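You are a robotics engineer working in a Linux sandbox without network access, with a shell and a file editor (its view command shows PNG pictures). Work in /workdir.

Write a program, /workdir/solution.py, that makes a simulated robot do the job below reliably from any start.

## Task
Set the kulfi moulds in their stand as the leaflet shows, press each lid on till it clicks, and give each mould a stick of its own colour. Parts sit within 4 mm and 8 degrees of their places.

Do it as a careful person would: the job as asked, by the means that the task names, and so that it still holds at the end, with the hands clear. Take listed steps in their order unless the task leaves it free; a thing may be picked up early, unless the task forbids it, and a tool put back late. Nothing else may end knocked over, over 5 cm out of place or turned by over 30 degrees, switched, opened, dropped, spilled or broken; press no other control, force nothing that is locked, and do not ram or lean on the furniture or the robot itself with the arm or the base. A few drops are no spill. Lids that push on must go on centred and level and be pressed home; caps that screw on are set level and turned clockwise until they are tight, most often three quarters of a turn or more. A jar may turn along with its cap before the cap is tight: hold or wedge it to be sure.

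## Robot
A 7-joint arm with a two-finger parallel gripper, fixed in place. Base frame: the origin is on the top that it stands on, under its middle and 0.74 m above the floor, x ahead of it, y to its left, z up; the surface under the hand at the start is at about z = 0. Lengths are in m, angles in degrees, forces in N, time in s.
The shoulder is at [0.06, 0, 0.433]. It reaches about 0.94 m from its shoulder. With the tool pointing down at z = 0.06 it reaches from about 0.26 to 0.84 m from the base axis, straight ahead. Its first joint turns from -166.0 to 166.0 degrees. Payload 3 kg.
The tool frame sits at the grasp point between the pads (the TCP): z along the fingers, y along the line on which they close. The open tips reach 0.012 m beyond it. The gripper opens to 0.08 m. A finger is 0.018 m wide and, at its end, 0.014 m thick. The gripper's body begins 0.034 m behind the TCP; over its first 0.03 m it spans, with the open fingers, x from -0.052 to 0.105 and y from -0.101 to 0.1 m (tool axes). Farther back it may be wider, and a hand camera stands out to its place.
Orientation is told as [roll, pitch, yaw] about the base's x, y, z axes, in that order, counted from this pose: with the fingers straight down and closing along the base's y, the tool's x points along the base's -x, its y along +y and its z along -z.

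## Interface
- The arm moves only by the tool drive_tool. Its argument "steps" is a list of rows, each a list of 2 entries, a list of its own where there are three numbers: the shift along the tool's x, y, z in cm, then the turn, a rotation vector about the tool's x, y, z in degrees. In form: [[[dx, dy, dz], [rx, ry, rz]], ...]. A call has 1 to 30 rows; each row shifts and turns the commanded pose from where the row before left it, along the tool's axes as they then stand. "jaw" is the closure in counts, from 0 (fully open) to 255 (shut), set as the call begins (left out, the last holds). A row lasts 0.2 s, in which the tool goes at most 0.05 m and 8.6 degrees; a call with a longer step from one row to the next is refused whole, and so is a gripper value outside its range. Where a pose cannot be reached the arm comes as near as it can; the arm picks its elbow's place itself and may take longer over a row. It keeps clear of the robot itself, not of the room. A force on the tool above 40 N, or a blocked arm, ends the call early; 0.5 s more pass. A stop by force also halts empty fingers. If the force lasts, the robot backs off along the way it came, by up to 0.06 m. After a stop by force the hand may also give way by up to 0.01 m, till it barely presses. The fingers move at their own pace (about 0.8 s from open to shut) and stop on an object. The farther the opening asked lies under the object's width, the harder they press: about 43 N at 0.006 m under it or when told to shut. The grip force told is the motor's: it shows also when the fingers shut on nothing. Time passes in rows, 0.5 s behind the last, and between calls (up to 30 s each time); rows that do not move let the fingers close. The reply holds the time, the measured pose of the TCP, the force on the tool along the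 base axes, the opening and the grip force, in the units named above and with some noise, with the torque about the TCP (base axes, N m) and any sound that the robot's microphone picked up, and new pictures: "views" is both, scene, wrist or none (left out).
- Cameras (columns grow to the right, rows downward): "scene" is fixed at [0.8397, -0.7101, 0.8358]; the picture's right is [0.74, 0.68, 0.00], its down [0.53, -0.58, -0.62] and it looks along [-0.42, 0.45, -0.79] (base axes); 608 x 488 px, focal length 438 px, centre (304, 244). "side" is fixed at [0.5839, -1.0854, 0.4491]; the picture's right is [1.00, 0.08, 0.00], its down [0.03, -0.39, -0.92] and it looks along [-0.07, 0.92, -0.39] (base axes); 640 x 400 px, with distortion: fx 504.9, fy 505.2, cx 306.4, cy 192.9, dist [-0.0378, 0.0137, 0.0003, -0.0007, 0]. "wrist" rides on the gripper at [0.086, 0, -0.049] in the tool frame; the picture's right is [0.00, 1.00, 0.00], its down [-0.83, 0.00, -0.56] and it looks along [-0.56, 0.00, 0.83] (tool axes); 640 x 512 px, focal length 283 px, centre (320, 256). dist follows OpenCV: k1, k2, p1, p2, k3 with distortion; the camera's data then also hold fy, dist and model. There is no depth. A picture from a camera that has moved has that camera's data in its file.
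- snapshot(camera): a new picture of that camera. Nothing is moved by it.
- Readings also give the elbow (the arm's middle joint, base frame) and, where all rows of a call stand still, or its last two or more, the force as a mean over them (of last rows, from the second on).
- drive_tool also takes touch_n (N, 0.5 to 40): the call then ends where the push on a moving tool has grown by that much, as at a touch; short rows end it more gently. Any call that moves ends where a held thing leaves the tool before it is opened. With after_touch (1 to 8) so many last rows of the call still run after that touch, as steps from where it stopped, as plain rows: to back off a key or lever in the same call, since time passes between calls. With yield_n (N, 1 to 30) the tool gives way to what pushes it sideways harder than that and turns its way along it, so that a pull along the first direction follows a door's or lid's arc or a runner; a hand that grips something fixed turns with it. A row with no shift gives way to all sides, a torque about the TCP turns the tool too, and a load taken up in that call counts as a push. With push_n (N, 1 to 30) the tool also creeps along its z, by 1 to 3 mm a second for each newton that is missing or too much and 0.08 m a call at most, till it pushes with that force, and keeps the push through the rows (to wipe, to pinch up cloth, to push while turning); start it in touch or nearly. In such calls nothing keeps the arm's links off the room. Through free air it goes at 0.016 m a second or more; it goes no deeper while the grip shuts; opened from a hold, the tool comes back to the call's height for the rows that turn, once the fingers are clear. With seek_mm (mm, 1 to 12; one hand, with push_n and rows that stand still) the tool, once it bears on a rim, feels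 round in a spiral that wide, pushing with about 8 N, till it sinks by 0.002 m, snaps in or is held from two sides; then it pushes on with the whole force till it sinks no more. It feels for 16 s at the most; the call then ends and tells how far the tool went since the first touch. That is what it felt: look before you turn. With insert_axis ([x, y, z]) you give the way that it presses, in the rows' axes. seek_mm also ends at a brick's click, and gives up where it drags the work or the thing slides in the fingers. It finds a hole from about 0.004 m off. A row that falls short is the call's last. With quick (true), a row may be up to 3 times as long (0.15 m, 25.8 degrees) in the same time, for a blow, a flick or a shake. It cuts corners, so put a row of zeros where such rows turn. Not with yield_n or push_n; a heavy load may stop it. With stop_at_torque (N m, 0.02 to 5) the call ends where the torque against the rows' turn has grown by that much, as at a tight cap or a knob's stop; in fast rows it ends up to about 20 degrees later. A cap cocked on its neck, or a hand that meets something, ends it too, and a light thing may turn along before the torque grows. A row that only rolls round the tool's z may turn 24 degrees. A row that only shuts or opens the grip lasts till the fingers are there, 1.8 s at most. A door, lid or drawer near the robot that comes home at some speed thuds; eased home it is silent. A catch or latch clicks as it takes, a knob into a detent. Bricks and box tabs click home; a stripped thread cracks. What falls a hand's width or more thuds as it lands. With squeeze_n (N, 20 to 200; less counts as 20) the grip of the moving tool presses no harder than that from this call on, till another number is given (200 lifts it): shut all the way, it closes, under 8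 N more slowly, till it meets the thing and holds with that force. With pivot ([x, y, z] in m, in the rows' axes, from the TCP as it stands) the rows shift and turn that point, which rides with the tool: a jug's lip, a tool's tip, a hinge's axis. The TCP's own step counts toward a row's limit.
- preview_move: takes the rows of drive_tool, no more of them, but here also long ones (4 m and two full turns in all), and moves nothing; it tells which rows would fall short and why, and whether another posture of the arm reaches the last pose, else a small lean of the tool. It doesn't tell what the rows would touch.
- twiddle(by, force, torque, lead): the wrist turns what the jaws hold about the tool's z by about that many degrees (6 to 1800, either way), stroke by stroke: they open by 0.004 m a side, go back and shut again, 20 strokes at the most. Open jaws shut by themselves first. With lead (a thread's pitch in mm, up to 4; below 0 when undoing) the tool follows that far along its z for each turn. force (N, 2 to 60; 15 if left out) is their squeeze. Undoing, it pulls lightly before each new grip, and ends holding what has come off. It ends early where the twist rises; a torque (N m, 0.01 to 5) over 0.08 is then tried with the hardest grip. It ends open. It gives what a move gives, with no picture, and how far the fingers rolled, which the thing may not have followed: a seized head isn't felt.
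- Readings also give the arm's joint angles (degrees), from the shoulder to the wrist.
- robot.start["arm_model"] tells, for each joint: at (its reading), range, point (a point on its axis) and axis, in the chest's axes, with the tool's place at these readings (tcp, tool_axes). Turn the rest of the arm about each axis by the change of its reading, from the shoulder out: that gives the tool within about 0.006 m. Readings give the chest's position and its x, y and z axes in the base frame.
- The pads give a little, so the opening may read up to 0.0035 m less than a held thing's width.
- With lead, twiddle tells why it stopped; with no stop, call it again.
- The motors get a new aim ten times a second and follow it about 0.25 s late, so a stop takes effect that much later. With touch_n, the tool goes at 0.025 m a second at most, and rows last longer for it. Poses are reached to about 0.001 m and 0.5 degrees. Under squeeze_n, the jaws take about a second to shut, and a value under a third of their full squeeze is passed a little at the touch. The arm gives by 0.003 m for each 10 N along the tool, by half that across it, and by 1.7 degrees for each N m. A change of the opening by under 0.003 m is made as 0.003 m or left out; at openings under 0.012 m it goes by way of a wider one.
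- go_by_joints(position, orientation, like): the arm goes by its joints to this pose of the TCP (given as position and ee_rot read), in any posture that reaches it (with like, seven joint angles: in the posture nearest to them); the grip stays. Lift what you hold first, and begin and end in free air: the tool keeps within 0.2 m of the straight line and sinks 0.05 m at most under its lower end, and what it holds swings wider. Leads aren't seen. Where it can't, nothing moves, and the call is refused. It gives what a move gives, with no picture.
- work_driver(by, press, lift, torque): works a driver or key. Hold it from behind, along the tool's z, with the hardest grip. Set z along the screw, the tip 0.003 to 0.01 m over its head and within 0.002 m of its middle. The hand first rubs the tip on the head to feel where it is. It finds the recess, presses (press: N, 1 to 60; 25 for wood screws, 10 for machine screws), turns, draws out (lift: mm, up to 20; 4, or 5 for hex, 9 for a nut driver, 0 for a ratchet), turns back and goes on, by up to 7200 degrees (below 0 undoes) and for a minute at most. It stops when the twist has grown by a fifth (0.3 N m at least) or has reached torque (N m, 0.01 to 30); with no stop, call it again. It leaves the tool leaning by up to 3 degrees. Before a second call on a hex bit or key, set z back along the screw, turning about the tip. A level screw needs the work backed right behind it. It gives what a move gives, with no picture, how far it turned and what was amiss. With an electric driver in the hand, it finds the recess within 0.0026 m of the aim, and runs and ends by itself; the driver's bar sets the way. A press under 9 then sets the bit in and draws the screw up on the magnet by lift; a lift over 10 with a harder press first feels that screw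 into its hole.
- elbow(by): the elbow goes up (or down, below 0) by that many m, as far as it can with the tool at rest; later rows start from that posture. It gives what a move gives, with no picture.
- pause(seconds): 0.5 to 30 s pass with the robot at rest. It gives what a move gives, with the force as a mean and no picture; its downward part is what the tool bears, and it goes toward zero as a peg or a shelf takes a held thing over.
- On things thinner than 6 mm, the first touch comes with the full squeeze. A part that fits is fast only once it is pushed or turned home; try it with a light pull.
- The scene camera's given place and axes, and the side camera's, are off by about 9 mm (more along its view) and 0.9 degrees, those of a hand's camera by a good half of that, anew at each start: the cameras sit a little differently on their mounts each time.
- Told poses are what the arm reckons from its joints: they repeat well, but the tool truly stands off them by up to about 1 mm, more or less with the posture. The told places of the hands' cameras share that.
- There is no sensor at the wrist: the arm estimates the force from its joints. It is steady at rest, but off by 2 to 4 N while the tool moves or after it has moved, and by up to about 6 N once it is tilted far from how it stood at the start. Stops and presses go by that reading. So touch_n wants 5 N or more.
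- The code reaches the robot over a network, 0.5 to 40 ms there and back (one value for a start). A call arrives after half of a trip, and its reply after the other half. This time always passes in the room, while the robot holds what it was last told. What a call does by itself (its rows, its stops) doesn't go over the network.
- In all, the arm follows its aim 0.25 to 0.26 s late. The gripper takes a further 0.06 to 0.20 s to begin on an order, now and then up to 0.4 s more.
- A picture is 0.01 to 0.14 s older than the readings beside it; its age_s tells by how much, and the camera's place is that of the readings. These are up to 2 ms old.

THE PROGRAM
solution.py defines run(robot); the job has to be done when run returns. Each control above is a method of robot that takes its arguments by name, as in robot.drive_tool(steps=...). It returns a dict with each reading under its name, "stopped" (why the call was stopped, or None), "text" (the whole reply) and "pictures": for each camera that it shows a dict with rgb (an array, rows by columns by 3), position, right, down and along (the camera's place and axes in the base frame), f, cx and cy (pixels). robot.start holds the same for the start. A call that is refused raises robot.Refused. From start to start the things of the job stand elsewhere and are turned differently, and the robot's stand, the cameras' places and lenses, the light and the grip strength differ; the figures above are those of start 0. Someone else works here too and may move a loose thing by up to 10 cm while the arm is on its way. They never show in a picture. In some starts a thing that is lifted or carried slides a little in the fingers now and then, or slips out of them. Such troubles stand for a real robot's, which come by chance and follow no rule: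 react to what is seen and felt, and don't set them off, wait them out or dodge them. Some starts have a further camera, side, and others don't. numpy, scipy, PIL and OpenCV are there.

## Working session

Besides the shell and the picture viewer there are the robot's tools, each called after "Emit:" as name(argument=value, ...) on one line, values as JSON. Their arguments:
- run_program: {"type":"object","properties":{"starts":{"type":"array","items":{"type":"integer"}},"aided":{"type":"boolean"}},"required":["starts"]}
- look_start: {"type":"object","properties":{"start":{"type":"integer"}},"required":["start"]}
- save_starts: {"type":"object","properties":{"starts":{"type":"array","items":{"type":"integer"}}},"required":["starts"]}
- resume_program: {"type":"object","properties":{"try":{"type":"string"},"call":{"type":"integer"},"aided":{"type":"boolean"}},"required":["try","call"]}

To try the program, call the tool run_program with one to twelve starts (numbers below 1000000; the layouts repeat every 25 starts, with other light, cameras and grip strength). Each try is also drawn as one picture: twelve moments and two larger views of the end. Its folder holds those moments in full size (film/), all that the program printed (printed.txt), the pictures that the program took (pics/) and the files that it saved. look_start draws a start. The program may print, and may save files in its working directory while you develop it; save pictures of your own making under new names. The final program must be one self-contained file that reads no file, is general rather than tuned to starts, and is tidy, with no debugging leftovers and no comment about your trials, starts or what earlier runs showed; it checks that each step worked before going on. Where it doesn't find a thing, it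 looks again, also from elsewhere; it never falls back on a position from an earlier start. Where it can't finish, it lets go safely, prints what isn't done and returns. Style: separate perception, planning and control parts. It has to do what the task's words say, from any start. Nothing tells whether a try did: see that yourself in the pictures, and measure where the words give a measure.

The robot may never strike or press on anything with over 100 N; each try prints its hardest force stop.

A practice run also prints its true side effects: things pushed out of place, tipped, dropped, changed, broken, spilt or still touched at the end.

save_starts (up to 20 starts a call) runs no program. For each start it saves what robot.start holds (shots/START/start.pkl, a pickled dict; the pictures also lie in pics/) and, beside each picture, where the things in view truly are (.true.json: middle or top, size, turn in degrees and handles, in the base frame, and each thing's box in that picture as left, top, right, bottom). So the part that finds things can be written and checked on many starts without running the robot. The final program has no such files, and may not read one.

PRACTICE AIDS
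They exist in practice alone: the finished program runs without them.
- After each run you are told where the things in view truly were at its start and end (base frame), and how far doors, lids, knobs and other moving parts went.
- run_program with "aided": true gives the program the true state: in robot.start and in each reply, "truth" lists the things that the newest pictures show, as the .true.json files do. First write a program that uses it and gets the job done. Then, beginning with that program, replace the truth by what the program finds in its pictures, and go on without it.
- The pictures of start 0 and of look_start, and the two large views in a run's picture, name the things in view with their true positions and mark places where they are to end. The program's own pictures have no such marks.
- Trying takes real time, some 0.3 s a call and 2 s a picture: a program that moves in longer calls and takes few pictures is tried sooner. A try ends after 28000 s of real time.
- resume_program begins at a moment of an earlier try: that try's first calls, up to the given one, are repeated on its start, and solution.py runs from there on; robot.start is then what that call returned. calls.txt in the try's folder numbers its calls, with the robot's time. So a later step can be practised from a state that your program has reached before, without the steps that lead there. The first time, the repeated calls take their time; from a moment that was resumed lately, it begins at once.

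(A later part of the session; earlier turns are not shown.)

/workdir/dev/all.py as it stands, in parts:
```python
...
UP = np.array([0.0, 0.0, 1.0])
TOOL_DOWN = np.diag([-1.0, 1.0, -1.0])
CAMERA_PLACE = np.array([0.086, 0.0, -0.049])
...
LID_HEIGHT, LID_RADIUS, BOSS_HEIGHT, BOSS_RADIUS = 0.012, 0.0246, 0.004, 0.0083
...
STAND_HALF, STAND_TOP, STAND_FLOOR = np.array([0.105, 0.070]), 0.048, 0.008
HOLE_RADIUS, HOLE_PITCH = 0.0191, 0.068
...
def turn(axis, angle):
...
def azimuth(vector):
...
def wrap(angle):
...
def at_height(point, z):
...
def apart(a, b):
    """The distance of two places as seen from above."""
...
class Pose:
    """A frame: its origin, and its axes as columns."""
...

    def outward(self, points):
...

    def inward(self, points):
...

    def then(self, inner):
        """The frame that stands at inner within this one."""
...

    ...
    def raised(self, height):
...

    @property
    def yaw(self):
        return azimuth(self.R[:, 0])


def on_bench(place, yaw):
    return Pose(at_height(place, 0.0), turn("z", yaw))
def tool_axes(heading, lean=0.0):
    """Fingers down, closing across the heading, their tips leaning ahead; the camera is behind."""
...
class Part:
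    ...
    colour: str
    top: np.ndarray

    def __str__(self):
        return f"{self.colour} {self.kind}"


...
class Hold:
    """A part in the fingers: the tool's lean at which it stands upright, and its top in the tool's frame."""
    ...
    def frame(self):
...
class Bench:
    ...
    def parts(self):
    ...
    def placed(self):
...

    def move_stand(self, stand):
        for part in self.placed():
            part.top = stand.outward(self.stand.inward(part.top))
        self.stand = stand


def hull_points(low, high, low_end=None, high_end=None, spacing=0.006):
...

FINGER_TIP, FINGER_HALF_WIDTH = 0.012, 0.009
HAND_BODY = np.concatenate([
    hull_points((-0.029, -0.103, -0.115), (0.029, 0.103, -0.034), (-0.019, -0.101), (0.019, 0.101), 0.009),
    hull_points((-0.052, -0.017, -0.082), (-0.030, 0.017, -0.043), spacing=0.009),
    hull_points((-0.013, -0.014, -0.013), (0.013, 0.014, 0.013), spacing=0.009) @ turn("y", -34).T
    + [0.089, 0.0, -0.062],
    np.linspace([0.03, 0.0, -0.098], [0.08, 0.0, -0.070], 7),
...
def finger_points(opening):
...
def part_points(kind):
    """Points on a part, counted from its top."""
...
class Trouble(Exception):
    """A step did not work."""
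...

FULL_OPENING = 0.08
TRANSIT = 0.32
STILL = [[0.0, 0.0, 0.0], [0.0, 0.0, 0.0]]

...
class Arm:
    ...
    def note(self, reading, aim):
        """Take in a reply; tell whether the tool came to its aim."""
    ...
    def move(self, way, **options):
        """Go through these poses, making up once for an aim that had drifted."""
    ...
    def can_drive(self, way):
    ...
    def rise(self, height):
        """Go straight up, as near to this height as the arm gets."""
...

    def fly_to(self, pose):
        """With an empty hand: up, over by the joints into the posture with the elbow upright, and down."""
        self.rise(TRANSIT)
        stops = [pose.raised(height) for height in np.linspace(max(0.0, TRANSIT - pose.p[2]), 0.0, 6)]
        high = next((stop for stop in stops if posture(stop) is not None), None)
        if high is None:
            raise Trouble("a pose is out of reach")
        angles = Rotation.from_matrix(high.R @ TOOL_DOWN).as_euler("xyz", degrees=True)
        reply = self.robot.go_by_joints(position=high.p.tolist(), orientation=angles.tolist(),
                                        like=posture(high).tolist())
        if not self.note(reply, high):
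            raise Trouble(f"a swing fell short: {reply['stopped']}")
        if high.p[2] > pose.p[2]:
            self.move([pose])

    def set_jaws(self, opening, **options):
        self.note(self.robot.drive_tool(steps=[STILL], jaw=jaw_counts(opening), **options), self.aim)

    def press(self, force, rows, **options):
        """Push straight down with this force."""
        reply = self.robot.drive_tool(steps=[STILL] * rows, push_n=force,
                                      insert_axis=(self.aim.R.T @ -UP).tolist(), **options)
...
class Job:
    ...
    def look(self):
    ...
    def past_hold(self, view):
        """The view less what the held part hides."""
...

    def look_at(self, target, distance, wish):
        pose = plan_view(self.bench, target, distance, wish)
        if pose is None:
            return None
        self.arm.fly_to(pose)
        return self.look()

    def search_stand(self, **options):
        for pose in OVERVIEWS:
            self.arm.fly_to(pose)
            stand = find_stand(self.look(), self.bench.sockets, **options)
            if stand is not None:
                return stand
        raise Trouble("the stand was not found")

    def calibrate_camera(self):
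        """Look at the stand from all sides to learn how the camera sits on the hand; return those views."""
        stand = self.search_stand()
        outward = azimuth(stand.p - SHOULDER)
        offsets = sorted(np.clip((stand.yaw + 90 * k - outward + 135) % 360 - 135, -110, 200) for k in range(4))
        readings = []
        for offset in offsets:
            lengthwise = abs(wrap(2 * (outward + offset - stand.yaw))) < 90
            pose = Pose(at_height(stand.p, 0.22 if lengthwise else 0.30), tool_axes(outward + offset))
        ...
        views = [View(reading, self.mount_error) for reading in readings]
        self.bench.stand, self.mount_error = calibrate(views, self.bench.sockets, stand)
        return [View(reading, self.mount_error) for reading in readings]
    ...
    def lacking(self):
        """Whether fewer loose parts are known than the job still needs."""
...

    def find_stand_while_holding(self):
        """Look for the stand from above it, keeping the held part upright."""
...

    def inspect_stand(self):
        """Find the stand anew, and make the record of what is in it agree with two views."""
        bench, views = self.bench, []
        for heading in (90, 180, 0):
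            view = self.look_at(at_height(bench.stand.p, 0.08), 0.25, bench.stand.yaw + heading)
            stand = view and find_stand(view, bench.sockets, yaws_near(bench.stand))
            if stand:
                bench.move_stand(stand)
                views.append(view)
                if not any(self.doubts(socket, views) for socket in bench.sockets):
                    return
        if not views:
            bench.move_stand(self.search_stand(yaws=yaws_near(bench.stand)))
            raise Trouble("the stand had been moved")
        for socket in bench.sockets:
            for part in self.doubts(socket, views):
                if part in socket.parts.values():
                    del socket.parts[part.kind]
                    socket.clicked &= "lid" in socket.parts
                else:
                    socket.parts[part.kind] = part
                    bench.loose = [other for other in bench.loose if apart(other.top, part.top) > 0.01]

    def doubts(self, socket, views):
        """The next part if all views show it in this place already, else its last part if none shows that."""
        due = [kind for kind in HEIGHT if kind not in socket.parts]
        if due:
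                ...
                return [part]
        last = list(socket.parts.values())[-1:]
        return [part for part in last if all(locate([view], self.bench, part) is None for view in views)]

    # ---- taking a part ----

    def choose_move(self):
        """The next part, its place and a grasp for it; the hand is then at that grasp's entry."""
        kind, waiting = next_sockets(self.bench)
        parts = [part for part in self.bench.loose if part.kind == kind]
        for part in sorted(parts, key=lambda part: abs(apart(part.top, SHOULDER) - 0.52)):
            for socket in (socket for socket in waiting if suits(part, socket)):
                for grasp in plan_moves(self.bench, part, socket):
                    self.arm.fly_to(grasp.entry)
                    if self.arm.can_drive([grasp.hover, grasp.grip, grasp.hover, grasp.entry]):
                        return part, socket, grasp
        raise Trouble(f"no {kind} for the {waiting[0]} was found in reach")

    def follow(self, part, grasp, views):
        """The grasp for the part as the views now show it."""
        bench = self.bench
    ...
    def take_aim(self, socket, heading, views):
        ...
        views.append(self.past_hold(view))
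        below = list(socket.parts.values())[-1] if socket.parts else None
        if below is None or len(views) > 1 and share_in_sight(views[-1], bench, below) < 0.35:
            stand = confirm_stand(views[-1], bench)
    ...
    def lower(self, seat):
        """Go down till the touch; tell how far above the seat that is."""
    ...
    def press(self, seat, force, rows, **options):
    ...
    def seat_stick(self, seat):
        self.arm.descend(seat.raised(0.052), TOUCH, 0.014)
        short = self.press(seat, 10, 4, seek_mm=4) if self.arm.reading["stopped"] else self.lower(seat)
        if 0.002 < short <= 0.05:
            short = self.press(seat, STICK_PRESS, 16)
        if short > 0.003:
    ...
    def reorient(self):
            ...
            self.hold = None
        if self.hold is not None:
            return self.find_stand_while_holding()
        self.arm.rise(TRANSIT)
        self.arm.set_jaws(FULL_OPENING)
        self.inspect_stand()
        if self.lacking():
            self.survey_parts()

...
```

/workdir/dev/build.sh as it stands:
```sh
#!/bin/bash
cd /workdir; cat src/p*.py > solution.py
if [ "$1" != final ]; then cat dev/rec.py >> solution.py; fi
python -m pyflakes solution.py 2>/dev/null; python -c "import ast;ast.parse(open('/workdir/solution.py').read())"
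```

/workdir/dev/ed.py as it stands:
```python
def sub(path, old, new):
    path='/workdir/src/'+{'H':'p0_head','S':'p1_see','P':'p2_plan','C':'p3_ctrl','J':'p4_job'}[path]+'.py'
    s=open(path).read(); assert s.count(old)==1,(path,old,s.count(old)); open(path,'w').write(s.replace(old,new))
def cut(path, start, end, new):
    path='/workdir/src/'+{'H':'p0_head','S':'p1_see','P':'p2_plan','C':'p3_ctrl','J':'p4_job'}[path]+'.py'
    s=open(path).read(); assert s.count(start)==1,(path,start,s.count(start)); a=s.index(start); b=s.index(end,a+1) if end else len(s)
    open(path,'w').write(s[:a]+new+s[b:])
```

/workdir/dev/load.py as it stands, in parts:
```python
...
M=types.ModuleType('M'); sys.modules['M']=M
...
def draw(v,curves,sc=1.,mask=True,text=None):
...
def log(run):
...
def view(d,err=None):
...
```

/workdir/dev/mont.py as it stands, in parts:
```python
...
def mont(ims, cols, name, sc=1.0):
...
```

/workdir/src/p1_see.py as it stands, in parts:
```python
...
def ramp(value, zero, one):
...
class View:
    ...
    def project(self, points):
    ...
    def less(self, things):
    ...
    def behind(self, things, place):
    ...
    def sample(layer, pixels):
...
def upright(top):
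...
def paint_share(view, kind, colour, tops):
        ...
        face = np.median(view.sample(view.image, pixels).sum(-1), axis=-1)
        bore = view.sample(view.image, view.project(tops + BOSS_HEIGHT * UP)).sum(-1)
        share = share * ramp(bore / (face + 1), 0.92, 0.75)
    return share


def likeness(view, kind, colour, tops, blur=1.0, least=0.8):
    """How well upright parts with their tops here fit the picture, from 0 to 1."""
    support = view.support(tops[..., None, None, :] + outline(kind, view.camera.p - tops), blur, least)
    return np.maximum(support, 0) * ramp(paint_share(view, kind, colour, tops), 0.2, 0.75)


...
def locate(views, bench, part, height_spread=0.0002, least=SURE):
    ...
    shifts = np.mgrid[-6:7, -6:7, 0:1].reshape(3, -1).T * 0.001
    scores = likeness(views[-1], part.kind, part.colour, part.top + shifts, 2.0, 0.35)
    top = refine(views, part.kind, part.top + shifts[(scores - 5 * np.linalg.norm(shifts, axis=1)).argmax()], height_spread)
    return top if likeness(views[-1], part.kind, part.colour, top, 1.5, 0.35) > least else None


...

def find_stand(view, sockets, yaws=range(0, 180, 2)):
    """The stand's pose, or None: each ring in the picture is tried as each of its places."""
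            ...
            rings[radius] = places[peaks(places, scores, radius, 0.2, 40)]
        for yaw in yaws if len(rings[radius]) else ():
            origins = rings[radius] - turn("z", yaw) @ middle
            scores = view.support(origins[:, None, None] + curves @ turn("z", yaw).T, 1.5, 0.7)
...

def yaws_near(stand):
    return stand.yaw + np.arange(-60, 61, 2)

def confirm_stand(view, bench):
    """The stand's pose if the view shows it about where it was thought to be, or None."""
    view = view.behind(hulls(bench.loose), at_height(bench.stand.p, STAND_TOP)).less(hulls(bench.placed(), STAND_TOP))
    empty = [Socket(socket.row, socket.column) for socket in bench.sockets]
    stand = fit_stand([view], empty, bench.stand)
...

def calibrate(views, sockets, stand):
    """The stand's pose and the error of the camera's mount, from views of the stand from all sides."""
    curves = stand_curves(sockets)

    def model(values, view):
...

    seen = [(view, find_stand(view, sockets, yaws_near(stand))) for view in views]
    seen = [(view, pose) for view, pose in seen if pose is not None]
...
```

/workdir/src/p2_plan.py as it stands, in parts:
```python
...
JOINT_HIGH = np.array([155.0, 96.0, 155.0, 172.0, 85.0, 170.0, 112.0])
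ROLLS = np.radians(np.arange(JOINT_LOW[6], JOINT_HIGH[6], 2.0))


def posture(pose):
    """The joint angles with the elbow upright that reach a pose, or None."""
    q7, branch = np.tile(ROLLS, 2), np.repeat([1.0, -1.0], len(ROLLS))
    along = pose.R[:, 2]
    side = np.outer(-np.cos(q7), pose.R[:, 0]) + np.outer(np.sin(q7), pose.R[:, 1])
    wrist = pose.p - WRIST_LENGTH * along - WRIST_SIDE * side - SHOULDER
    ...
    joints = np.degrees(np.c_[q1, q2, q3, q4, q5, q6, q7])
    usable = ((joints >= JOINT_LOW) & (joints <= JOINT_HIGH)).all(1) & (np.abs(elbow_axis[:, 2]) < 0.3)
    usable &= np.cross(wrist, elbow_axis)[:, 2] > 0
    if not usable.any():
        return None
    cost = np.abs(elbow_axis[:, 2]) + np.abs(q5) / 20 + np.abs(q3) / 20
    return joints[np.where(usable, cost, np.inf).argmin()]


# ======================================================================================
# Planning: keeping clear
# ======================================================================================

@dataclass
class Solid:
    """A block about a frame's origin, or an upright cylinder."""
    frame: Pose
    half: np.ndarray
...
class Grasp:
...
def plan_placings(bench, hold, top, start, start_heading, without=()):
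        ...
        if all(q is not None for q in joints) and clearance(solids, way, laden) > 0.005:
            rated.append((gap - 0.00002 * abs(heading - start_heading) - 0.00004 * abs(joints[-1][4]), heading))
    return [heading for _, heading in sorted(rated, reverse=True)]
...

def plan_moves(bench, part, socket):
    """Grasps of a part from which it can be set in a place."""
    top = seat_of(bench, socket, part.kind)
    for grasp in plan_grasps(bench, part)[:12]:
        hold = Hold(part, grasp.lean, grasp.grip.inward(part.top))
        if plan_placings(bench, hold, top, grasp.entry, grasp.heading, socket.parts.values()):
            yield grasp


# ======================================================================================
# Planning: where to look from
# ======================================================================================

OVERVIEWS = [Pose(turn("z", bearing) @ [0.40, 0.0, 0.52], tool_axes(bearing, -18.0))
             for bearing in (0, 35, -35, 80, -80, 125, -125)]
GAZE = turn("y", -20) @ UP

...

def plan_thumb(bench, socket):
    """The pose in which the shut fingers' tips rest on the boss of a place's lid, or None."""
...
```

```bash
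cd /workdir/dev && python - <<'E'
from ed import *
# --- head
sub('H','''    @property
    def local(self):''','''    @property
    def uppermost(self):
        return next(reversed(self.parts.values()), None)

    @property
    def local(self):''')
sub('H','''    def move_stand(self, stand):
        for part in self.placed():
            part.top = stand.outward(self.stand.inward(part.top))
        self.stand = stand
''','''    def move_stand(self, stand):
        for part in self.placed():
            part.top = stand.outward(self.stand.inward(part.top))
        self.stand = stand
        return self
''')
# --- perception
sub('S','''        bore = view.sample(view.image, view.project(tops + BOSS_HEIGHT * UP)).sum(-1)
        share = share * ramp(bore / (face + 1), 0.92, 0.75)
''','''        bore = view.project(tops + BOSS_HEIGHT * UP)
        dark = ramp(view.sample(view.image, bore).sum(-1) / (face + 1), 0.92, 0.75)
        share = share * np.maximum(dark, 0.7 - view.sample(view.free, bore))
''')
sub('S','''def likeness(view, kind, colour, tops, blur=1.0, least=0.8):
    """How well upright parts with their tops here fit the picture, from 0 to 1."""
    support = view.support(tops[..., None, None, :] + outline(kind, view.camera.p - tops), blur, least)
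    return np.maximum(support, 0) * ramp(paint_share(view, kind, colour, tops), 0.2, 0.75)
''','''def likeness(view, kind, colour, tops, blur=1.0, known=False):
    """How well upright parts with their tops here fit the picture, from 0 to 1; less need show of a known one."""
    curves = tops[..., None, None, :] + outline(kind, view.camera.p - tops)
    paint = 0.2 if known and kind == "mould" else 0.75
    return (np.maximum(view.support(curves, blur, 0.35 if known else 0.8), 0)
            * ramp(paint_share(view, kind, colour, tops), paint / 4, paint))
''')
sub('S','''    scores = likeness(views[-1], part.kind, part.colour, part.top + shifts, 2.0, 0.35)
    top = refine(views, part.kind, part.top + shifts[(scores - 5 * np.linalg.norm(shifts, axis=1)).argmax()], height_spread)
    return top if likeness(views[-1], part.kind, part.colour, top, 1.5, 0.35) > least else None
''','''    scores = likeness(views[-1], part.kind, part.colour, part.top + shifts, 2.0, True)
    shift = shifts[(scores - 5 * np.linalg.norm(shifts, axis=1)).argmax()]
    top = refine(views, part.kind, part.top + shift, height_spread)
    return top if likeness(views[-1], part.kind, part.colour, top, 1.5, True) > least else None
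''')
cut('S','def find_stand(view, sockets','def yaws_near','''def stand_view(view, bench):
    """The view less what the parts hide of the stand's top."""
    return view.behind(hulls(bench.loose), at_height(bench.stand.p, STAND_TOP)).less(hulls(bench.placed(), STAND_TOP))


def stand_evidence(view, bench):
    """How well a view bears out the stand's edges and all its places but one, which may be hidden or changed."""
    bare, scores = stand_view(view, bench), []
    for socket in bench.sockets:
        part = socket.uppermost
        if part is None:
            hole = bench.stand.outward(at_height(socket.local, STAND_TOP) + arc(HOLE_RADIUS, 0.0))
            scores.append(bare.support(hole, 1.5, 0.35))
        else:
            scores.append(likeness(among(view, bench, part), part.kind, part.colour, part.top, 2.0, True))
    edges = bare.support(bench.stand.outward(rectangle(-STAND_HALF, STAND_HALF, STAND_TOP)), 1.5, 0.5)
    return min(sorted(scores)[1], edges)


def find_stand(view, bench):
    """The stand's pose, or None: each ring in the picture is tried as each of its places."""
    curves, rings, guesses = stand_curves(bench.sockets), {}, []
    for middle, radius in map(socket_ring, bench.sockets):
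        if radius not in rings:
            places = view.places(middle[2], 2, 0.9)
            scores = view.support(places[:, None, None] + arc(radius, 0.0, count=12), 1.5, 0.8)
            rings[radius] = places[peaks(places, scores, radius, 0.2, 40)]
        for yaw in range(0, 180, 2) if bench.stand is None else bench.stand.yaw + np.arange(-60, 61, 2):
            origins = rings[radius] - turn("z", yaw) @ middle
            scores = view.support(origins[:, None, None] + curves @ turn("z", yaw).T, 1.5, 0.7)
            guesses += [(scores[index], *origins[index][:2], yaw) for index in peaks(origins, scores, 0.02, 0.1, 2)]
    guesses = np.reshape(guesses, (-1, 4))
    stands = [on_bench(guesses[index, 1:], guesses[index, 3])
              for index in peaks(guesses[:, 1:] * [1, 1, 0.002], guesses[:, 0], 0.01, 0.1, 4)]
    stands = [fit_stand([view], bench.sockets, stand) for stand in stands + [bench.stand] if stand is not None]
    scores = [stand_evidence(view, copy.deepcopy(bench).move_stand(stand)) for stand in stands]
    return stands[np.argmax(scores)] if stands and max(scores) > SURE else None


''')
cut('S','def yaws_near','def confirm_stand','')
sub('S','''    view = view.behind(hulls(bench.loose), at_height(bench.stand.p, STAND_TOP)).less(hulls(bench.placed(), STAND_TOP))
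    empty''','''    view = stand_view(view, bench)
    empty''')
sub('S','''def calibrate(views, sockets, stand):
    """The stand's pose and the error of the camera's mount, from views of the stand from all sides."""
    curves = stand_curves(sockets)
''','''def calibrate(views, bench):
    """The stand's pose and the error of the camera's mount, from views of the stand from all sides."""
    curves = stand_curves(bench.sockets)
''')
sub('S','find_stand(view, sockets, yaws_near(stand))','find_stand(view, bench)')
E
cat > t11.py <<'E'
from load import *
import copy
for run in sys.argv[1:]:
    L=log(run); out=[]; ref=next(d for d in L if 'choose_move' in d.get('where',[])+['choose_move']*(d['call']=='end'))['state'][0].stand
    for d in [d for d in L[:-1] if d.get('pictures') and any(w in d['where'] for w in('search_stand','calibrate_camera','inspect_stand','find_stand_while_holding'))][:14]:
        b,h,e=copy.deepcopy(d['state']); v=view(d)
        if h: v=v.less([v.tool.then(h.frame).outward(M.part_points(h.part.kind))])
        if b.stand is not None: b.move_stand(M.on_bench(ref.p+[.04,.03,0],ref.yaw+10))
        t=time.time(); s=M.find_stand(v,b)
        out.append(f"{d['n']}:"+('None' if s is None else '%.0fmm/%.2f'%(M.apart(s.p,ref.p)*1000,M.stand_evidence(v,b.move_stand(s)))))
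    print(run,' '.join(out),'%.1fs'%(time.time()-t))
E
python t11.py 009_start2 009_start7 009_start8 009_start17 011_start0 011_start3 012_start3 012_start13 012_start14 012_start19
```

```text
009_start2 4:9mm/0.93 7:4mm/0.95 11:1mm/0.79 15:2mm/0.95 19:3mm/0.84 1.0s
009_start7 4:12mm/0.79 7:6mm/0.82 11:6mm/0.56 15:9mm/0.81 19:8mm/0.58 1.0s
009_start8 4:0mm/0.92 7:1mm/0.74 11:3mm/0.80 15:3mm/0.95 19:2mm/0.89 0.9s
009_start17 4:3mm/0.96 7:5mm/0.97 11:4mm/0.87 15:6mm/0.96 19:6mm/0.79 0.9s
011_start0 4:3mm/0.86 7:2mm/0.89 11:1mm/0.74 15:2mm/0.87 19:2mm/0.77 436:0mm/0.79 450:0mm/0.80 501:0mm/0.79 0.9s
011_start3 4:5mm/0.94 7:818mm/0.48 11:5mm/0.73 15:5mm/0.93 19:5mm/0.92 311:None 319:None 327:None 335:None 343:None 1.2s
012_start3 4:5mm/0.93 7:820mm/0.50 11:4mm/0.76 15:5mm/0.93 19:5mm/0.90 463:1mm/0.51 475:None 483:None 485:None 497:None 499:None 510:None 0.8s
012_start13 4:7mm/0.85 7:5mm/0.88 11:5mm/0.78 15:5mm/0.93 19:5mm/0.90 490:1mm/0.45 506:0mm/0.73 510:0mm/0.72 514:0mm/0.51 563:0mm/0.78 594:0mm/0.79 625:0mm/0.78 0.9s
012_start14 4:7mm/0.93 7:4mm/0.86 11:4mm/0.74 15:5mm/0.94 19:4mm/0.92 252:0mm/0.89 256:1mm/0.92 260:0mm/0.77 266:0mm/0.90 270:1mm/0.92 274:0mm/0.76 280:0mm/0.89 286:0mm/0.90 290:0mm/0.91 1.2s
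012_start19 4:10mm/0.93 7:8mm/0.86 11:7mm/0.80 15:8mm/0.95 19:8mm/0.89 251:1mm/0.87 255:1mm/0.89 259:0mm/0.75 278:1mm/0.86 297:1mm/0.86 334:1mm/0.87 338:0mm/0.87 342:0mm/0.75 361:0mm/0.86 1.4s
```

```bash
cd /workdir/dev && cat > t12.py <<'E'
from load import *
import copy
ims=[]
for run,n in (('012_start3',7),('009_start7',11),('012_start3',475),('012_start3',463),('011_start3',311),('012_start13',514)):
    L=log(run); d=next(d for d in L if d.get('n')==n); b,h,e=d['state']; v=view(d)
    if h: v=v.less([v.tool.then(h.frame).outward(M.part_points(h.part.kind))])
    if b.stand is None: b.stand=next(d for d in L if 'choose_move' in d.get('where',[])+['choose_move']*(d['call']=='end'))['state'][0].stand
    s=M.fit_stand([v],b.sockets,b.stand)
    ims.append(draw(M.stand_view(v,b),[s.outward(M.stand_curves(b.sockets))],1,True,'%d %.2f'%(n,M.stand_evidence(v,b.move_stand(s)))))
mont(ims,3,'/workdir/view/a.png',.8)
E
python t12.py
```

```text
(no output)
```

View /workdir/view/a.png

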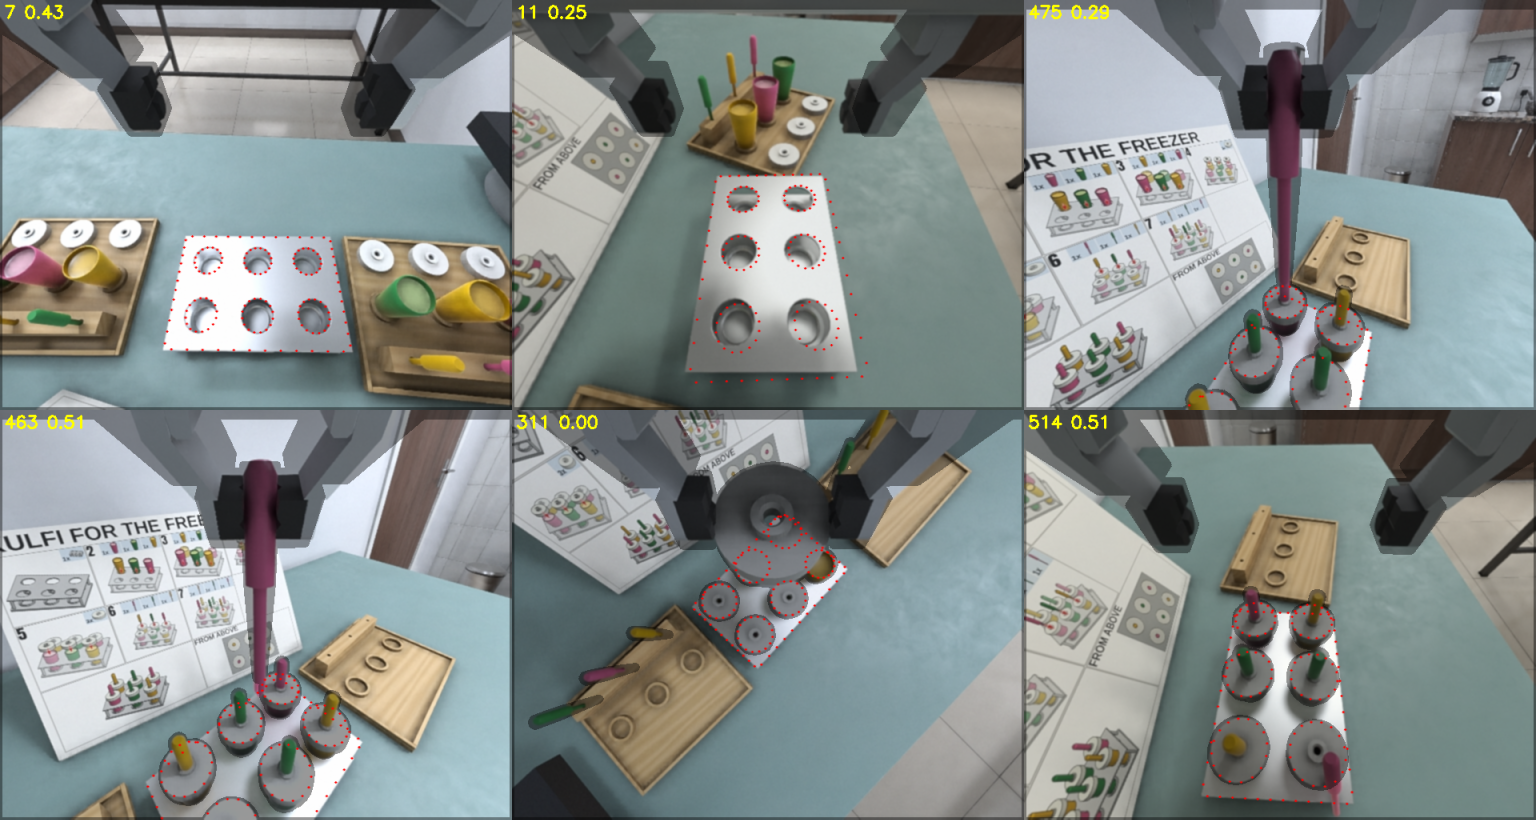

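```bash
cd /workdir/dev && python - <<'E'
from ed import *
sub('S','''    """How well a view bears out the stand's edges and all its places but one, which may be hidden or changed."""''','''    """How well a view bears out the stand's edges and its places; one of these may be hidden or changed."""''')
sub('S','''    return min(sorted(scores)[1], edges)
''','''    return (edges + sorted(scores)[1] + np.mean(scores)) / 3
''')
sub('S','''            places = view.places(middle[2], 2, 0.9)
''','''            places = view.places(middle[2], 2, 0.9)
            if bench.stand is not None:
                places = places[np.linalg.norm(places - bench.stand.p, axis=1) < 0.25]
''')
sub('S','''    return stands[np.argmax(scores)] if stands and max(scores) > SURE else None''','''    return stands[np.argmax(scores)] if stands and max(scores) > NEW else None''')
sub('S','''        for yaw in range(0, 180, 2) if bench.stand is None else bench.stand.yaw + np.arange(-60, 61, 2):
''','''        for yaw in yaws if len(rings[radius]) else ():
''')
sub('S','''    curves, rings, guesses = stand_curves(bench.sockets), {}, []
''','''    curves, rings, guesses = stand_curves(bench.sockets), {}, []
    yaws = range(0, 180, 2) if bench.stand is None else bench.stand.yaw + np.arange(-60, 61, 2)
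''')
sub('H','''        for part in self.placed():
            part.top = stand.outward''','''        for part in self.placed():
            part.top = stand.outward''')

# --- planning
cut('P','def posture(pose):','    q7, branch','''def posture(pose, at_ease=False):
    """The joint angles with the elbow upright that reach a pose, or None; at ease they keep off the limits."""
    margin, swivel = (5.0, 0.1) if at_ease else (0.0, 0.3)
''')
sub('P','''    usable = ((joints >= JOINT_LOW) & (joints <= JOINT_HIGH)).all(1) & (np.abs(elbow_axis[:, 2]) < 0.3)
    usable &= np.cross(wrist, elbow_axis)[:, 2] > 0
''','''    usable = (slack(joints) >= margin) & (np.abs(elbow_axis[:, 2]) < swivel) & (np.cross(wrist, elbow_axis)[:, 2] > 0)
''')
sub('P','''ROLLS = np.radians(np.arange(JOINT_LOW[6], JOINT_HIGH[6], 2.0))

''','''ROLLS = np.radians(np.arange(JOINT_LOW[6], JOINT_HIGH[6], 2.0))
TRANSIT = 0.32


def slack(joints):
    return np.minimum(joints - JOINT_LOW, JOINT_HIGH - joints).min(-1)

''')
sub('P','''    return joints[np.where(usable, cost, np.inf).argmin()]

''','''    return joints[np.where(usable, cost, np.inf).argmin()]


def staging(pose):
    """A pose above this one, at the transit height if may be, where a swing by the joints can begin or end."""
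    outward = turn("z", azimuth(pose.p - SHOULDER))[:, 0]
    stops = [pose.shifted(height * UP + out * outward) for height in np.linspace(max(0.0, TRANSIT - pose.p[2]), 0.0, 6)
             for out in (0.0, 0.03, -0.03, 0.06, 0.09, -0.06, 0.12, 0.15)]
    return next((stop for at_ease in (True, False) for stop in stops if posture(stop, at_ease) is not None), None)

''')
sub('C','TRANSIT = 0.32\n','')
cut('C','    def fly_to(self, pose):','    def set_jaws','''    def fly_to(self, pose):
        """With an empty hand: up, over by the joints into the posture with the elbow upright, and down."""
        start, end = staging(self.aim), staging(pose)
        if end is None:
            raise Trouble("a pose is out of reach")
        if start is None:
            self.rise(TRANSIT)
        elif np.linalg.norm(start.p - self.aim.p) > 0.005:
            self.move([start])
        angles = Rotation.from_matrix(end.R @ TOOL_DOWN).as_euler("xyz", degrees=True)
        try:
            reply = self.robot.go_by_joints(position=end.p.tolist(), orientation=angles.tolist(),
                                            like=posture(end).tolist())
        except self.robot.Refused as refusal:
            raise Trouble(f"a swing was refused: {refusal}") from refusal
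        if not self.note(reply, end):
            raise Trouble(f"a swing fell short: {reply['stopped']}")
        if np.linalg.norm(end.p - pose.p) > 0.001:
            self.move([pose])

''')
sub('P','''            rated.append((gap - 0.00002 * abs(heading - start_heading) - 0.00004 * abs(joints[-1][4]), heading))''',
'''            strain = 0.00004 * abs(joints[-1][4]) + 0.0005 * max(0.0, 10.0 - slack(joints[-1]))
            rated.append((gap - 0.00002 * abs(heading - start_heading) - strain, heading))''')
cut('P','def plan_moves(bench, part, socket):','# =====','''def plan_moves(bench, part, socket):
    """Grasps of a part from which it can be set in a place; those that have failed are left out."""
    top, solids = seat_of(bench, socket, part.kind), obstacles(bench)
    hand = np.concatenate([HAND_BODY, finger_points(FULL_OPENING)])
    grasps = [grasp for grasp in plan_grasps(bench, part)
              if all(abs(grasp.heading - failed.heading) > 15 for failed in part.failures[1:])]
    for grasp in grasps[:16]:
        hold, high = Hold(part, grasp.lean, grasp.grip.inward(part.top)), staging(grasp.entry)
        if (high is not None and clearance(solids, between(high, grasp.entry), hand) > 0.004
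                and plan_placings(bench, hold, top, grasp.entry, grasp.heading, socket.parts.values())):
            yield grasp


''')
sub('C','FULL_OPENING = 0.08\n','')
sub('H','FINGER_TIP, FINGER_HALF_WIDTH = 0.012, 0.009','FINGER_TIP, FINGER_HALF_WIDTH, FULL_OPENING = 0.012, 0.009, 0.08')
sub('H','''    top: np.ndarray

    def __str__(self):
        return f"{self.colour} {self.kind}"''','''    top: np.ndarray
    failures: list = field(default_factory=list)

    def __str__(self):
        return f"{self.colour} {self.kind}"''')
cut('P','GAZE = turn','def plan_thumb','''

def plan_views(bench, target, distance, wish, hold=None):
    """Headings and poses, the nearest to the wish first, from which the camera sees a target past the hand."""
    solids, outward = obstacles(bench), azimuth(target - SHOULDER)
    points, leans, gaze = np.concatenate([HAND_BODY, finger_points(FULL_OPENING)]), (0, -15, 15, -30, 30), -20
    if hold is not None:
        points, leans, gaze = np.concatenate([points, hold.frame.outward(part_points(hold.part.kind))]), [hold.lean], -10
    choices = [(outward + offset, lean) for offset in range(-110, 210, 10) for lean in leans]
    for heading, lean in sorted(choices, key=lambda choice: abs(wrap(choice[0] - wish)) + 3 * abs(choice[1])):
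        axes = tool_axes(heading, lean)
        pose = Pose(target - axes @ (CAMERA_PLACE + turn("y", gaze) @ UP * distance), axes)
        if posture(pose, True) is not None and clearance(solids, [pose, pose.raised(0.05)], points, 0.03) > 0.025:
            yield heading, pose


''')

# --- job
cut('J','    def look_at(self','    def calibrate_camera','''    def look_at(self, target, distance, wish):
        """A view of a target, or None if the hand can't get to see it; a held part stays upright."""
        arm = self.arm
        for heading, pose in plan_views(self.bench, target, distance, wish, self.hold):
            if self.hold is None:
                arm.fly_to(pose)
                return self.look()
            arm.rise(TRANSIT)
            way = carry_way(arm.aim, arm.heading, pose, heading)
            if arm.can_drive(way):
                arm.move(way)
                return self.past_hold(self.look())
        return None

    def search_stand(self):
        for pose in OVERVIEWS:
            self.arm.fly_to(pose)
            stand = find_stand(self.look(), self.bench)
            if stand is not None:
                return self.bench.move_stand(stand).stand
        raise Trouble("the stand was not found")

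''')
sub('J','calibrate(views, self.bench.sockets, stand)','calibrate(views, self.bench)')
cut('J','    def find_stand_while_holding','    def doubts','''    def inspect_stand(self):
        """Find the stand anew, and make the record of what is in it agree with the views."""
        bench, views = self.bench, []
        distance, wish = (0.25, bench.stand.yaw + 90) if self.hold is None else (0.42, self.arm.heading)
        for heading in (wish, wish + 90, wish - 90):
            view = self.look_at(at_height(bench.stand.p, 0.08), distance, heading)
            stand = view and find_stand(view, bench)
            if stand:
                bench.move_stand(stand)
                views.append(view)
                if not any(self.doubts(socket, views) for socket in bench.sockets):
                    return
        if not views and self.hold is None:
            self.search_stand()
        if len(views) < 2:
            raise Trouble("the stand was not seen well")
        for socket in bench.sockets:
            for part in self.doubts(socket, views):
                if part in socket.parts.values():
                    del socket.parts[part.kind]
                    socket.clicked &= "lid" in socket.parts
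                else:
                    socket.parts[part.kind] = part
                    bench.loose = [other for other in bench.loose if apart(other.top, part.top) > 0.01]

''')
sub('J','''        last = list(socket.parts.values())[-1:]
        return [part for part in last if all(locate([view], self.bench, part) is None for view in views)]
''','''        last = socket.uppermost
        return [last] if last and all(locate([view], self.bench, last) is None for view in views) else []
''')
sub('J','''        below = list(socket.parts.values())[-1] if socket.parts else None
''','''        below = socket.uppermost
''')
cut('J','    def choose_move(self):','    def follow','''    def choose_move(self):
        """The next part, its place and a grasp for it; the hand is then at that grasp's entry."""
        kind, waiting = next_sockets(self.bench)
        parts = [part for part in self.bench.loose if part.kind == kind]
        for part in sorted(parts, key=lambda part: len(part.failures) // 2 + abs(apart(part.top, SHOULDER) - 0.52)):
            for socket in (socket for socket in waiting if suits(part, socket)):
                for grasp in plan_moves(self.bench, part, socket):
                    part.failures.append(grasp)
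                    self.arm.fly_to(grasp.entry)
                    if self.arm.can_drive([grasp.hover, grasp.grip, grasp.hover, grasp.entry]):
                        return part, socket, grasp
        raise Trouble(f"no {kind} for the {waiting[0]} was found in reach")

''')
sub('J','''        short = self.press(seat, 10, 4, seek_mm=4) if self.arm.reading["stopped"] else self.lower(seat)
        if 0.002 < short <= 0.05:
''','''        if self.arm.reading["stopped"] and self.press(seat, 8, 5) > 0.052:
            raise Trouble("a stick missed its lid's hole")
        short = self.lower(seat)
        if short > 0.002:
''')
sub('J','''        if self.hold is not None:
            return self.find_stand_while_holding()
        self.arm.rise(TRANSIT)
        self.arm.set_jaws(FULL_OPENING)
        self.inspect_stand()
        if self.lacking():
''','''        self.arm.rise(CRUISE["stick"])
        if self.hold is None:
            self.arm.set_jaws(FULL_OPENING)
        self.inspect_stand()
        if self.hold is None and self.lacking():
''')
E
sed -i 's/\.failures/.attempts/g; s/    failures: list/    attempts: list/' ../src/*.py
sed -i 's/those that have failed are left out/headings tried in vain are left out/; s/abs(grasp.heading - failed.heading) > 15 for failed in/abs(grasp.heading - tried.heading) > 15 for tried in/' ../src/p2_plan.py
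sed -i "s/'find_stand_while_holding'//" t11.py; sed -i "s/'inspect_stand',)/'inspect_stand')/" t11.py
./build.sh; python t11.py 009_start7 011_start3 012_start3 012_start13 012_start19; python plantest.py 0 3 4 7 12 13 14 16 17 19 20 22 24
```

```text
009_start7 4:12mm/0.87 7:6mm/0.88 11:6mm/0.65 15:9mm/0.87 19:8mm/0.65 0.9s
011_start3 4:5mm/0.95 7:6mm/0.74 11:5mm/0.84 15:5mm/0.94 19:5mm/0.94 0.9s
012_start3 4:5mm/0.95 7:6mm/0.75 11:4mm/0.78 15:5mm/0.95 19:5mm/0.93 0.9s
012_start13 4:7mm/0.91 7:5mm/0.92 11:5mm/0.88 15:5mm/0.95 19:5mm/0.93 506:0mm/0.80 510:0mm/0.82 514:0mm/0.67 563:0mm/0.86 594:0mm/0.87 625:0mm/0.87 0.9s
012_start19 4:10mm/0.96 7:8mm/0.91 11:7mm/0.88 15:8mm/0.95 19:8mm/0.93 251:1mm/0.92 255:1mm/0.92 259:0mm/0.85 278:1mm/0.89 297:1mm/0.89 334:1mm/0.92 338:0mm/0.92 342:0mm/0.85 361:0mm/0.88 1.1s
 0 m0.20:20/-8/11 m0.85:0/24/10 l0.83:20/24/12 l0.17:180/12/10 s0.86:20/28/12 6s
 3 m0.23:-20/-4/8 m0.85:10/24/9 l0.24:20/-4/12 l0.85:170/-32/10 l0.18:-30/-28/11 s0.87:10/28/12 7s
 4 m0.21:110/16/8 m0.84:-10/20/11 l0.23:20/-4/12 l0.81:20/16/12 l0.16:-30/-28/11 s0.81:10/4/12 s0.87:10/32/12 6s
 7 m0.21:0/-8/11 m0.84:40/24/12 l0.23:20/-4/12 l0.81:20/16/12 l0.16:180/16/10 s0.80:20/4/12 s0.86:10/28/12 6s
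12 m0.23:-30/-4/5 m0.82:10/12/8 l0.80:20/12/12 l0.22:10/-4/12 l0.17:-50/-24/6 s0.84:20/20/12 6s
13 m0.19:10/-12/11 m0.85:-10/24/9 l0.22:-10/-4/11 l0.83:10/20/12 l0.15:190/20/10 s0.24:40/-4/10 s0.80:20/4/12 s0.87:20/36/12 6s
14 m0.21:110/8/3 m0.85:0/20/12 l0.22:20/-4/11 l0.83:10/20/12 l0.16:-50/-28/9 s0.80:20/4/12 s0.87:10/32/12 7s
16 m0.81:10/8/9 m0.22:100/8/3 l0.80:20/8/12 l0.21:170/4/10 l0.16:-50/-28/9 s0.83:20/12/12 6s
17 m0.23:150/12/10 m0.20:30/-12/11 l0.22:20/-4/12 l0.17:160/12/10 l0.14:20/-36/11 7s
19 m0.22:110/8/3 m0.84:10/24/11 l0.22:10/-4/12 l0.83:10/24/12 l0.16:-50/-28/10 s0.84:20/20/12 7s
20 m0.23:-30/-4/5 m0.82:10/12/9 l0.81:20/12/12 l0.22:10/-4/11 l0.17:-50/-24/6 s0.84:0/16/12 7s
22 m0.22:-30/-4/5 m0.83:20/16/9 l0.22:150/4/10 l0.83:20/24/12 l0.16:-50/-24/6 s0.84:20/16/12 7s
24 m0.23:-30/-4/5 m0.84:0/20/10 l0.23:10/-4/12 l0.82:20/20/12 l0.17:-40/-24/7 s0.86:20/24/12 7s
```

Emit:
run_program(starts=[13,14,19,17])

```text
start 13: the program ran to its end; ended at 822 s after 496 calls; force stops 0; side effects: none; picture: runs/013_start13/film.png
truly, at the start (base frame, m): kulfi stand middle [0.508, -0.233, 0.024], turned -50.0 degrees; yellow kulfi mould middle [0.306, -0.053, 0.046], turned -45.0 degrees; yellow kulfi stick middle [0.405, -0.064, 0.06], turned -45.0 degrees; green kulfi mould middle [0.361, -0.108, 0.046], turned -45.0 degrees; green kulfi stick middle [0.295, 0.046, 0.06], turned -45.0 degrees; pink kulfi mould middle [0.251, 0.002, 0.046], turned -45.0 degrees; pink kulfi stick middle [0.349, -0.009, 0.06], turned -45.0 degrees; pink kulfi mould middle [0.696, -0.447, 0.046], turned -59.0 degrees; pink kulfi stick middle [0.789, -0.482, 0.06], turned -59.0 degrees; green kulfi mould middle [0.737, -0.513, 0.046], turned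 -59.0 degrees; green kulfi stick middle [0.709, -0.348, 0.06], turned -59.0 degrees; yellow kulfi mould middle [0.656, -0.38, 0.046], turned -59.0 degrees; yellow kulfi stick middle [0.749, -0.415, 0.06], turned -59.0 degrees; mould lid middle [0.201, -0.047, 0.016], turned -45.0 degrees; mould lid middle [0.256, -0.102, 0.016], turned -45.0 degrees; mould lid middle [0.312, -0.157, 0.016], turned -45.0 degrees
truly, at the end (base frame, m): kulfi stand middle [0.509, -0.233, 0.024], turned -50.0 degrees; yellow kulfi mould middle [0.526, -0.307, 0.046], turned -46.0 degrees; yellow kulfi stick middle [0.491, -0.159, 0.082], turned -44.0 degrees; green kulfi mould middle [0.535, -0.211, 0.046], turned -69.0 degrees; green kulfi stick middle [0.484, -0.255, 0.082], turned -47.0 degrees; pink kulfi mould middle [0.439, -0.203, 0.046], turned 6.0 degrees; pink kulfi stick middle [0.579, -0.263, 0.082], turned -50.0 degrees; pink kulfi mould middle [0.579, -0.263, 0.046], turned -70.0 degrees; pink kulfi stick middle [0.44, -0.203, 0.082], turned 56.0 degrees; green kulfi mould middle [0.484, -0.255, 0.046], turned 74.0 degrees; green kulfi stick middle [0.535, -0.211, 0.082], turned -52.0 degrees; yellow kulfi mould middle [0.491, -0.159, 0.046], turned -56.0 degrees; yellow kulfi stick middle [0.527, -0.307, 0.082], turned -59.0 degrees; mould lid middle [0.526, -0.307, 0.082], turned -80.0 degrees; mould lid middle [0.439, -0.203, 0.082], turned -16.0 degrees; mould lid middle [0.535, -0.211, 0.082], turned -50.0 degrees
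Done.
cpu 73

start 14: the program ran to its end; ended at 694 s after 422 calls; force stops 0; side effects: none; picture: runs/013_start14/film.png
truly, at the start (base frame, m): kulfi stand middle [0.53, 0.138, 0.024], turned -5.0 degrees; yellow kulfi mould middle [0.256, 0.172, 0.046], turned -4.0 degrees; yellow kulfi stick middle [0.338, 0.229, 0.06], turned -4.0 degrees; green kulfi mould middle [0.334, 0.167, 0.046], turned -4.0 degrees; green kulfi stick middle [0.182, 0.24, 0.06], turned -4.0 degrees; pink kulfi mould middle [0.178, 0.178, 0.046], turned -4.0 degrees; pink kulfi stick middle [0.26, 0.233, 0.06], turned -4.0 degrees; pink kulfi mould middle [0.812, 0.183, 0.046], turned -8.0 degrees; pink kulfi stick middle [0.898, 0.233, 0.06], turned -8.0 degrees; green kulfi mould middle [0.889, 0.172, 0.046], turned -8.0 degrees; green kulfi stick middle [0.743, 0.255, 0.06], turned -8.0 degrees; yellow kulfi mould middle [0.735, 0.194, 0.046], turned -8.0 degrees; yellow kulfi stick middle [0.821, 0.244, 0.06], turned -8.0 degrees; mould lid middle [0.173, 0.108, 0.016], turned -4.0 degrees; mould lid middle [0.251, 0.103, 0.016], turned -4.0 degrees; mould lid middle [0.329, 0.097, 0.016], turned -4.0 degrees
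truly, at the end (base frame, m): kulfi stand middle [0.53, 0.138, 0.024], turned -5.0 degrees; yellow kulfi mould middle [0.594, 0.097, 0.046], turned -4.0 degrees; yellow kulfi stick middle [0.338, 0.229, 0.06], turned -4.0 degrees; green kulfi mould middle [0.534, 0.172, 0.046], turned -25.0 degrees; green kulfi stick middle [0.182, 0.24, 0.06], turned -4.0 degrees; pink kulfi mould middle [0.459, 0.111, 0.046], turned 57.0 degrees; pink kulfi stick middle [0.26, 0.233, 0.06], turned -4.0 degrees; pink kulfi mould middle [0.601, 0.166, 0.046], turned -33.0 degrees; pink kulfi stick middle [0.898, 0.233, 0.06], turned -8.0 degrees; green kulfi mould middle [0.526, 0.104, 0.046], turned 25.0 degrees; green kulfi stick middle [0.743, 0.255, 0.06], turned -8.0 degrees; yellow kulfi mould middle [0.465, 0.179, 0.046], turned -10.0 degrees; yellow kulfi stick middle [0.821, 0.244, 0.06], turned -8.0 degrees; mould lid middle [0.173, 0.108, 0.016], turned -4.0 degrees; mould lid middle [0.459, 0.111, 0.082], turned -7.0 degrees; mould lid middle [0.601, 0.166, 0.082], turned -7.0 degrees
Looking again: the white lid is no longer where it was
Looking again: the white lid is no longer where it was
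Looking again: the white lid is no longer where it was
Looking again: the white lid is no longer where it was
Looking again: the white lid is no longer where it was
Looking again: the white lid is no longer where it was
Not done: no lid in the front right place; no stick in the back left place; no stick in the back middle place; no stick in the back right place; no stick in the front left place; no stick in the front middle place; no stick in the front right place
cpu 74

start 19: the program ran to its end; ended at 687 s after 420 calls; force stops 0; side effects: none; picture: runs/013_start19/film.png
truly, at the start (base frame, m): kulfi stand middle [0.523, 0.165, 0.024], turned -9.0 degrees; yellow kulfi mould middle [0.252, 0.183, 0.046], turned -1.0 degrees; yellow kulfi stick middle [0.33, 0.245, 0.06], turned -1.0 degrees; green kulfi mould middle [0.33, 0.183, 0.046], turned -1.0 degrees; green kulfi stick middle [0.175, 0.246, 0.06], turned -1.0 degrees; pink kulfi mould middle [0.174, 0.184, 0.046], turned -1.0 degrees; pink kulfi stick middle [0.252, 0.244, 0.06], turned -1.0 degrees; pink kulfi mould middle [0.798, 0.175, 0.046], turned 9.0 degrees; pink kulfi stick middle [0.866, 0.247, 0.06], turned 9.0 degrees; green kulfi mould middle [0.875, 0.187, 0.046], turned 9.0 degrees; green kulfi stick middle [0.712, 0.225, 0.06], turned 9.0 degrees; yellow kulfi mould middle [0.721, 0.164, 0.046], turned 9.0 degrees; yellow kulfi stick middle [0.789, 0.237, 0.06], turned 9.0 degrees; mould lid middle [0.173, 0.114, 0.016], turned -1.0 degrees; mould lid middle [0.251, 0.113, 0.016], turned -1.0 degrees; mould lid middle [0.329, 0.113, 0.016], turned -1.0 degrees
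truly, at the end (base frame, m): kulfi stand middle [0.524, 0.165, 0.024], turned -9.0 degrees; yellow kulfi mould middle [0.585, 0.122, 0.046], turned -1.0 degrees; yellow kulfi stick middle [0.33, 0.245, 0.06], turned -1.0 degrees; green kulfi mould middle [0.53, 0.199, 0.046], turned -32.0 degrees; green kulfi stick middle [0.175, 0.246, 0.06], turned 0.0 degrees; pink kulfi mould middle [0.451, 0.142, 0.046], turned 42.0 degrees; pink kulfi stick middle [0.252, 0.244, 0.06], turned -1.0 degrees; pink kulfi mould middle [0.597, 0.188, 0.046], turned 46.0 degrees; pink kulfi stick middle [0.866, 0.247, 0.06], turned 9.0 degrees; green kulfi mould middle [0.519, 0.131, 0.046], turned 22.0 degrees; green kulfi stick middle [0.712, 0.225, 0.06], turned 9.0 degrees; yellow kulfi mould middle [0.462, 0.21, 0.046], turned 12.0 degrees; yellow kulfi stick middle [0.789, 0.237, 0.06], turned 9.0 degrees; mould lid middle [0.173, 0.114, 0.016], turned -1.0 degrees; mould lid middle [0.451, 0.142, 0.082], turned -1.0 degrees; mould lid middle [0.53, 0.199, 0.082], turned -10.0 degrees
Looking again: the white lid is no longer where it was
Looking again: the white lid is no longer where it was
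Looking again: the white lid is no longer where it was
Looking again: the white lid is no longer where it was
Looking again: the white lid is no longer where it was
Looking again: the white lid is no longer where it was
Not done: no lid in the front right place; no stick in the back left place; no stick in the back middle place; no stick in the back right place; no stick in the front left place; no stick in the front middle place; no stick in the front right place
cpu 79

start 17: the program ran to its end; ended at 956 s after 567 calls; force stops 1, the hardest at 47 N; side effects: none; picture: runs/013_start17/film.png
truly, at the start (base frame, m): kulfi stand middle [0.434, 0.173, 0.024], turned -137.0 degrees; yellow kulfi mould middle [0.672, 0.327, 0.046], turned -132.0 degrees; yellow kulfi stick middle [0.666, 0.227, 0.06], turned -132.0 degrees; green kulfi mould middle [0.62, 0.269, 0.046], turned -132.0 degrees; green kulfi stick middle [0.77, 0.344, 0.06], turned -132.0 degrees; pink kulfi mould middle [0.724, 0.385, 0.046], turned -132.0 degrees; pink kulfi stick middle [0.717, 0.287, 0.06], turned -132.0 degrees; pink kulfi mould middle [0.283, -0.043, 0.046], turned -127.0 degrees; pink kulfi stick middle [0.284, -0.142, 0.06], turned -127.0 degrees; green kulfi mould middle [0.236, -0.105, 0.046], turned -127.0 degrees; green kulfi stick middle [0.38, -0.018, 0.06], turned -127.0 degrees; yellow kulfi mould middle [0.33, 0.02, 0.046], turned -127.0 degrees; yellow kulfi stick middle [0.333, -0.08, 0.06], turned -127.0 degrees; mould lid middle [0.671, 0.432, 0.016], turned -132.0 degrees; mould lid middle [0.62, 0.374, 0.016], turned -132.0 degrees; mould lid middle [0.568, 0.315, 0.016], turned -132.0 degrees
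truly, at the end (base frame, m): kulfi stand middle [0.434, 0.173, 0.024], turned -137.0 degrees; yellow kulfi mould middle [0.508, 0.194, 0.046], turned -106.0 degrees; yellow kulfi stick middle [0.508, 0.194, 0.082], turned -126.0 degrees; green kulfi mould middle [0.458, 0.148, 0.046], turned -128.0 degrees; green kulfi stick middle [0.412, 0.198, 0.082], turned -127.0 degrees; pink kulfi mould middle [0.408, 0.101, 0.046], turned -136.0 degrees; pink kulfi stick middle [0.409, 0.102, 0.082], turned -128.0 degrees; pink kulfi mould middle [0.461, 0.245, 0.046], turned -137.0 degrees; pink kulfi stick middle [0.461, 0.245, 0.082], turned -123.0 degrees; green kulfi mould middle [0.412, 0.198, 0.046], turned -128.0 degrees; green kulfi stick middle [0.458, 0.148, 0.082], turned -123.0 degrees; yellow kulfi mould middle [0.362, 0.151, 0.046], turned -126.0 degrees; yellow kulfi stick middle [0.362, 0.151, 0.082], turned -126.0 degrees; mould lid middle [0.408, 0.101, 0.082], turned -104.0 degrees; mould lid middle [0.458, 0.148, 0.082], turned -106.0 degrees; mould lid middle [0.508, 0.194, 0.082], turned -108.0 degrees
Looking again: the fingers missed the pink mould
Looking again: the fingers missed the pink mould
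Looking again: a move fell short: stopped in row 6: the held thing left the tool; the commanded pose is now the measured one
Done.
cpu 88
```

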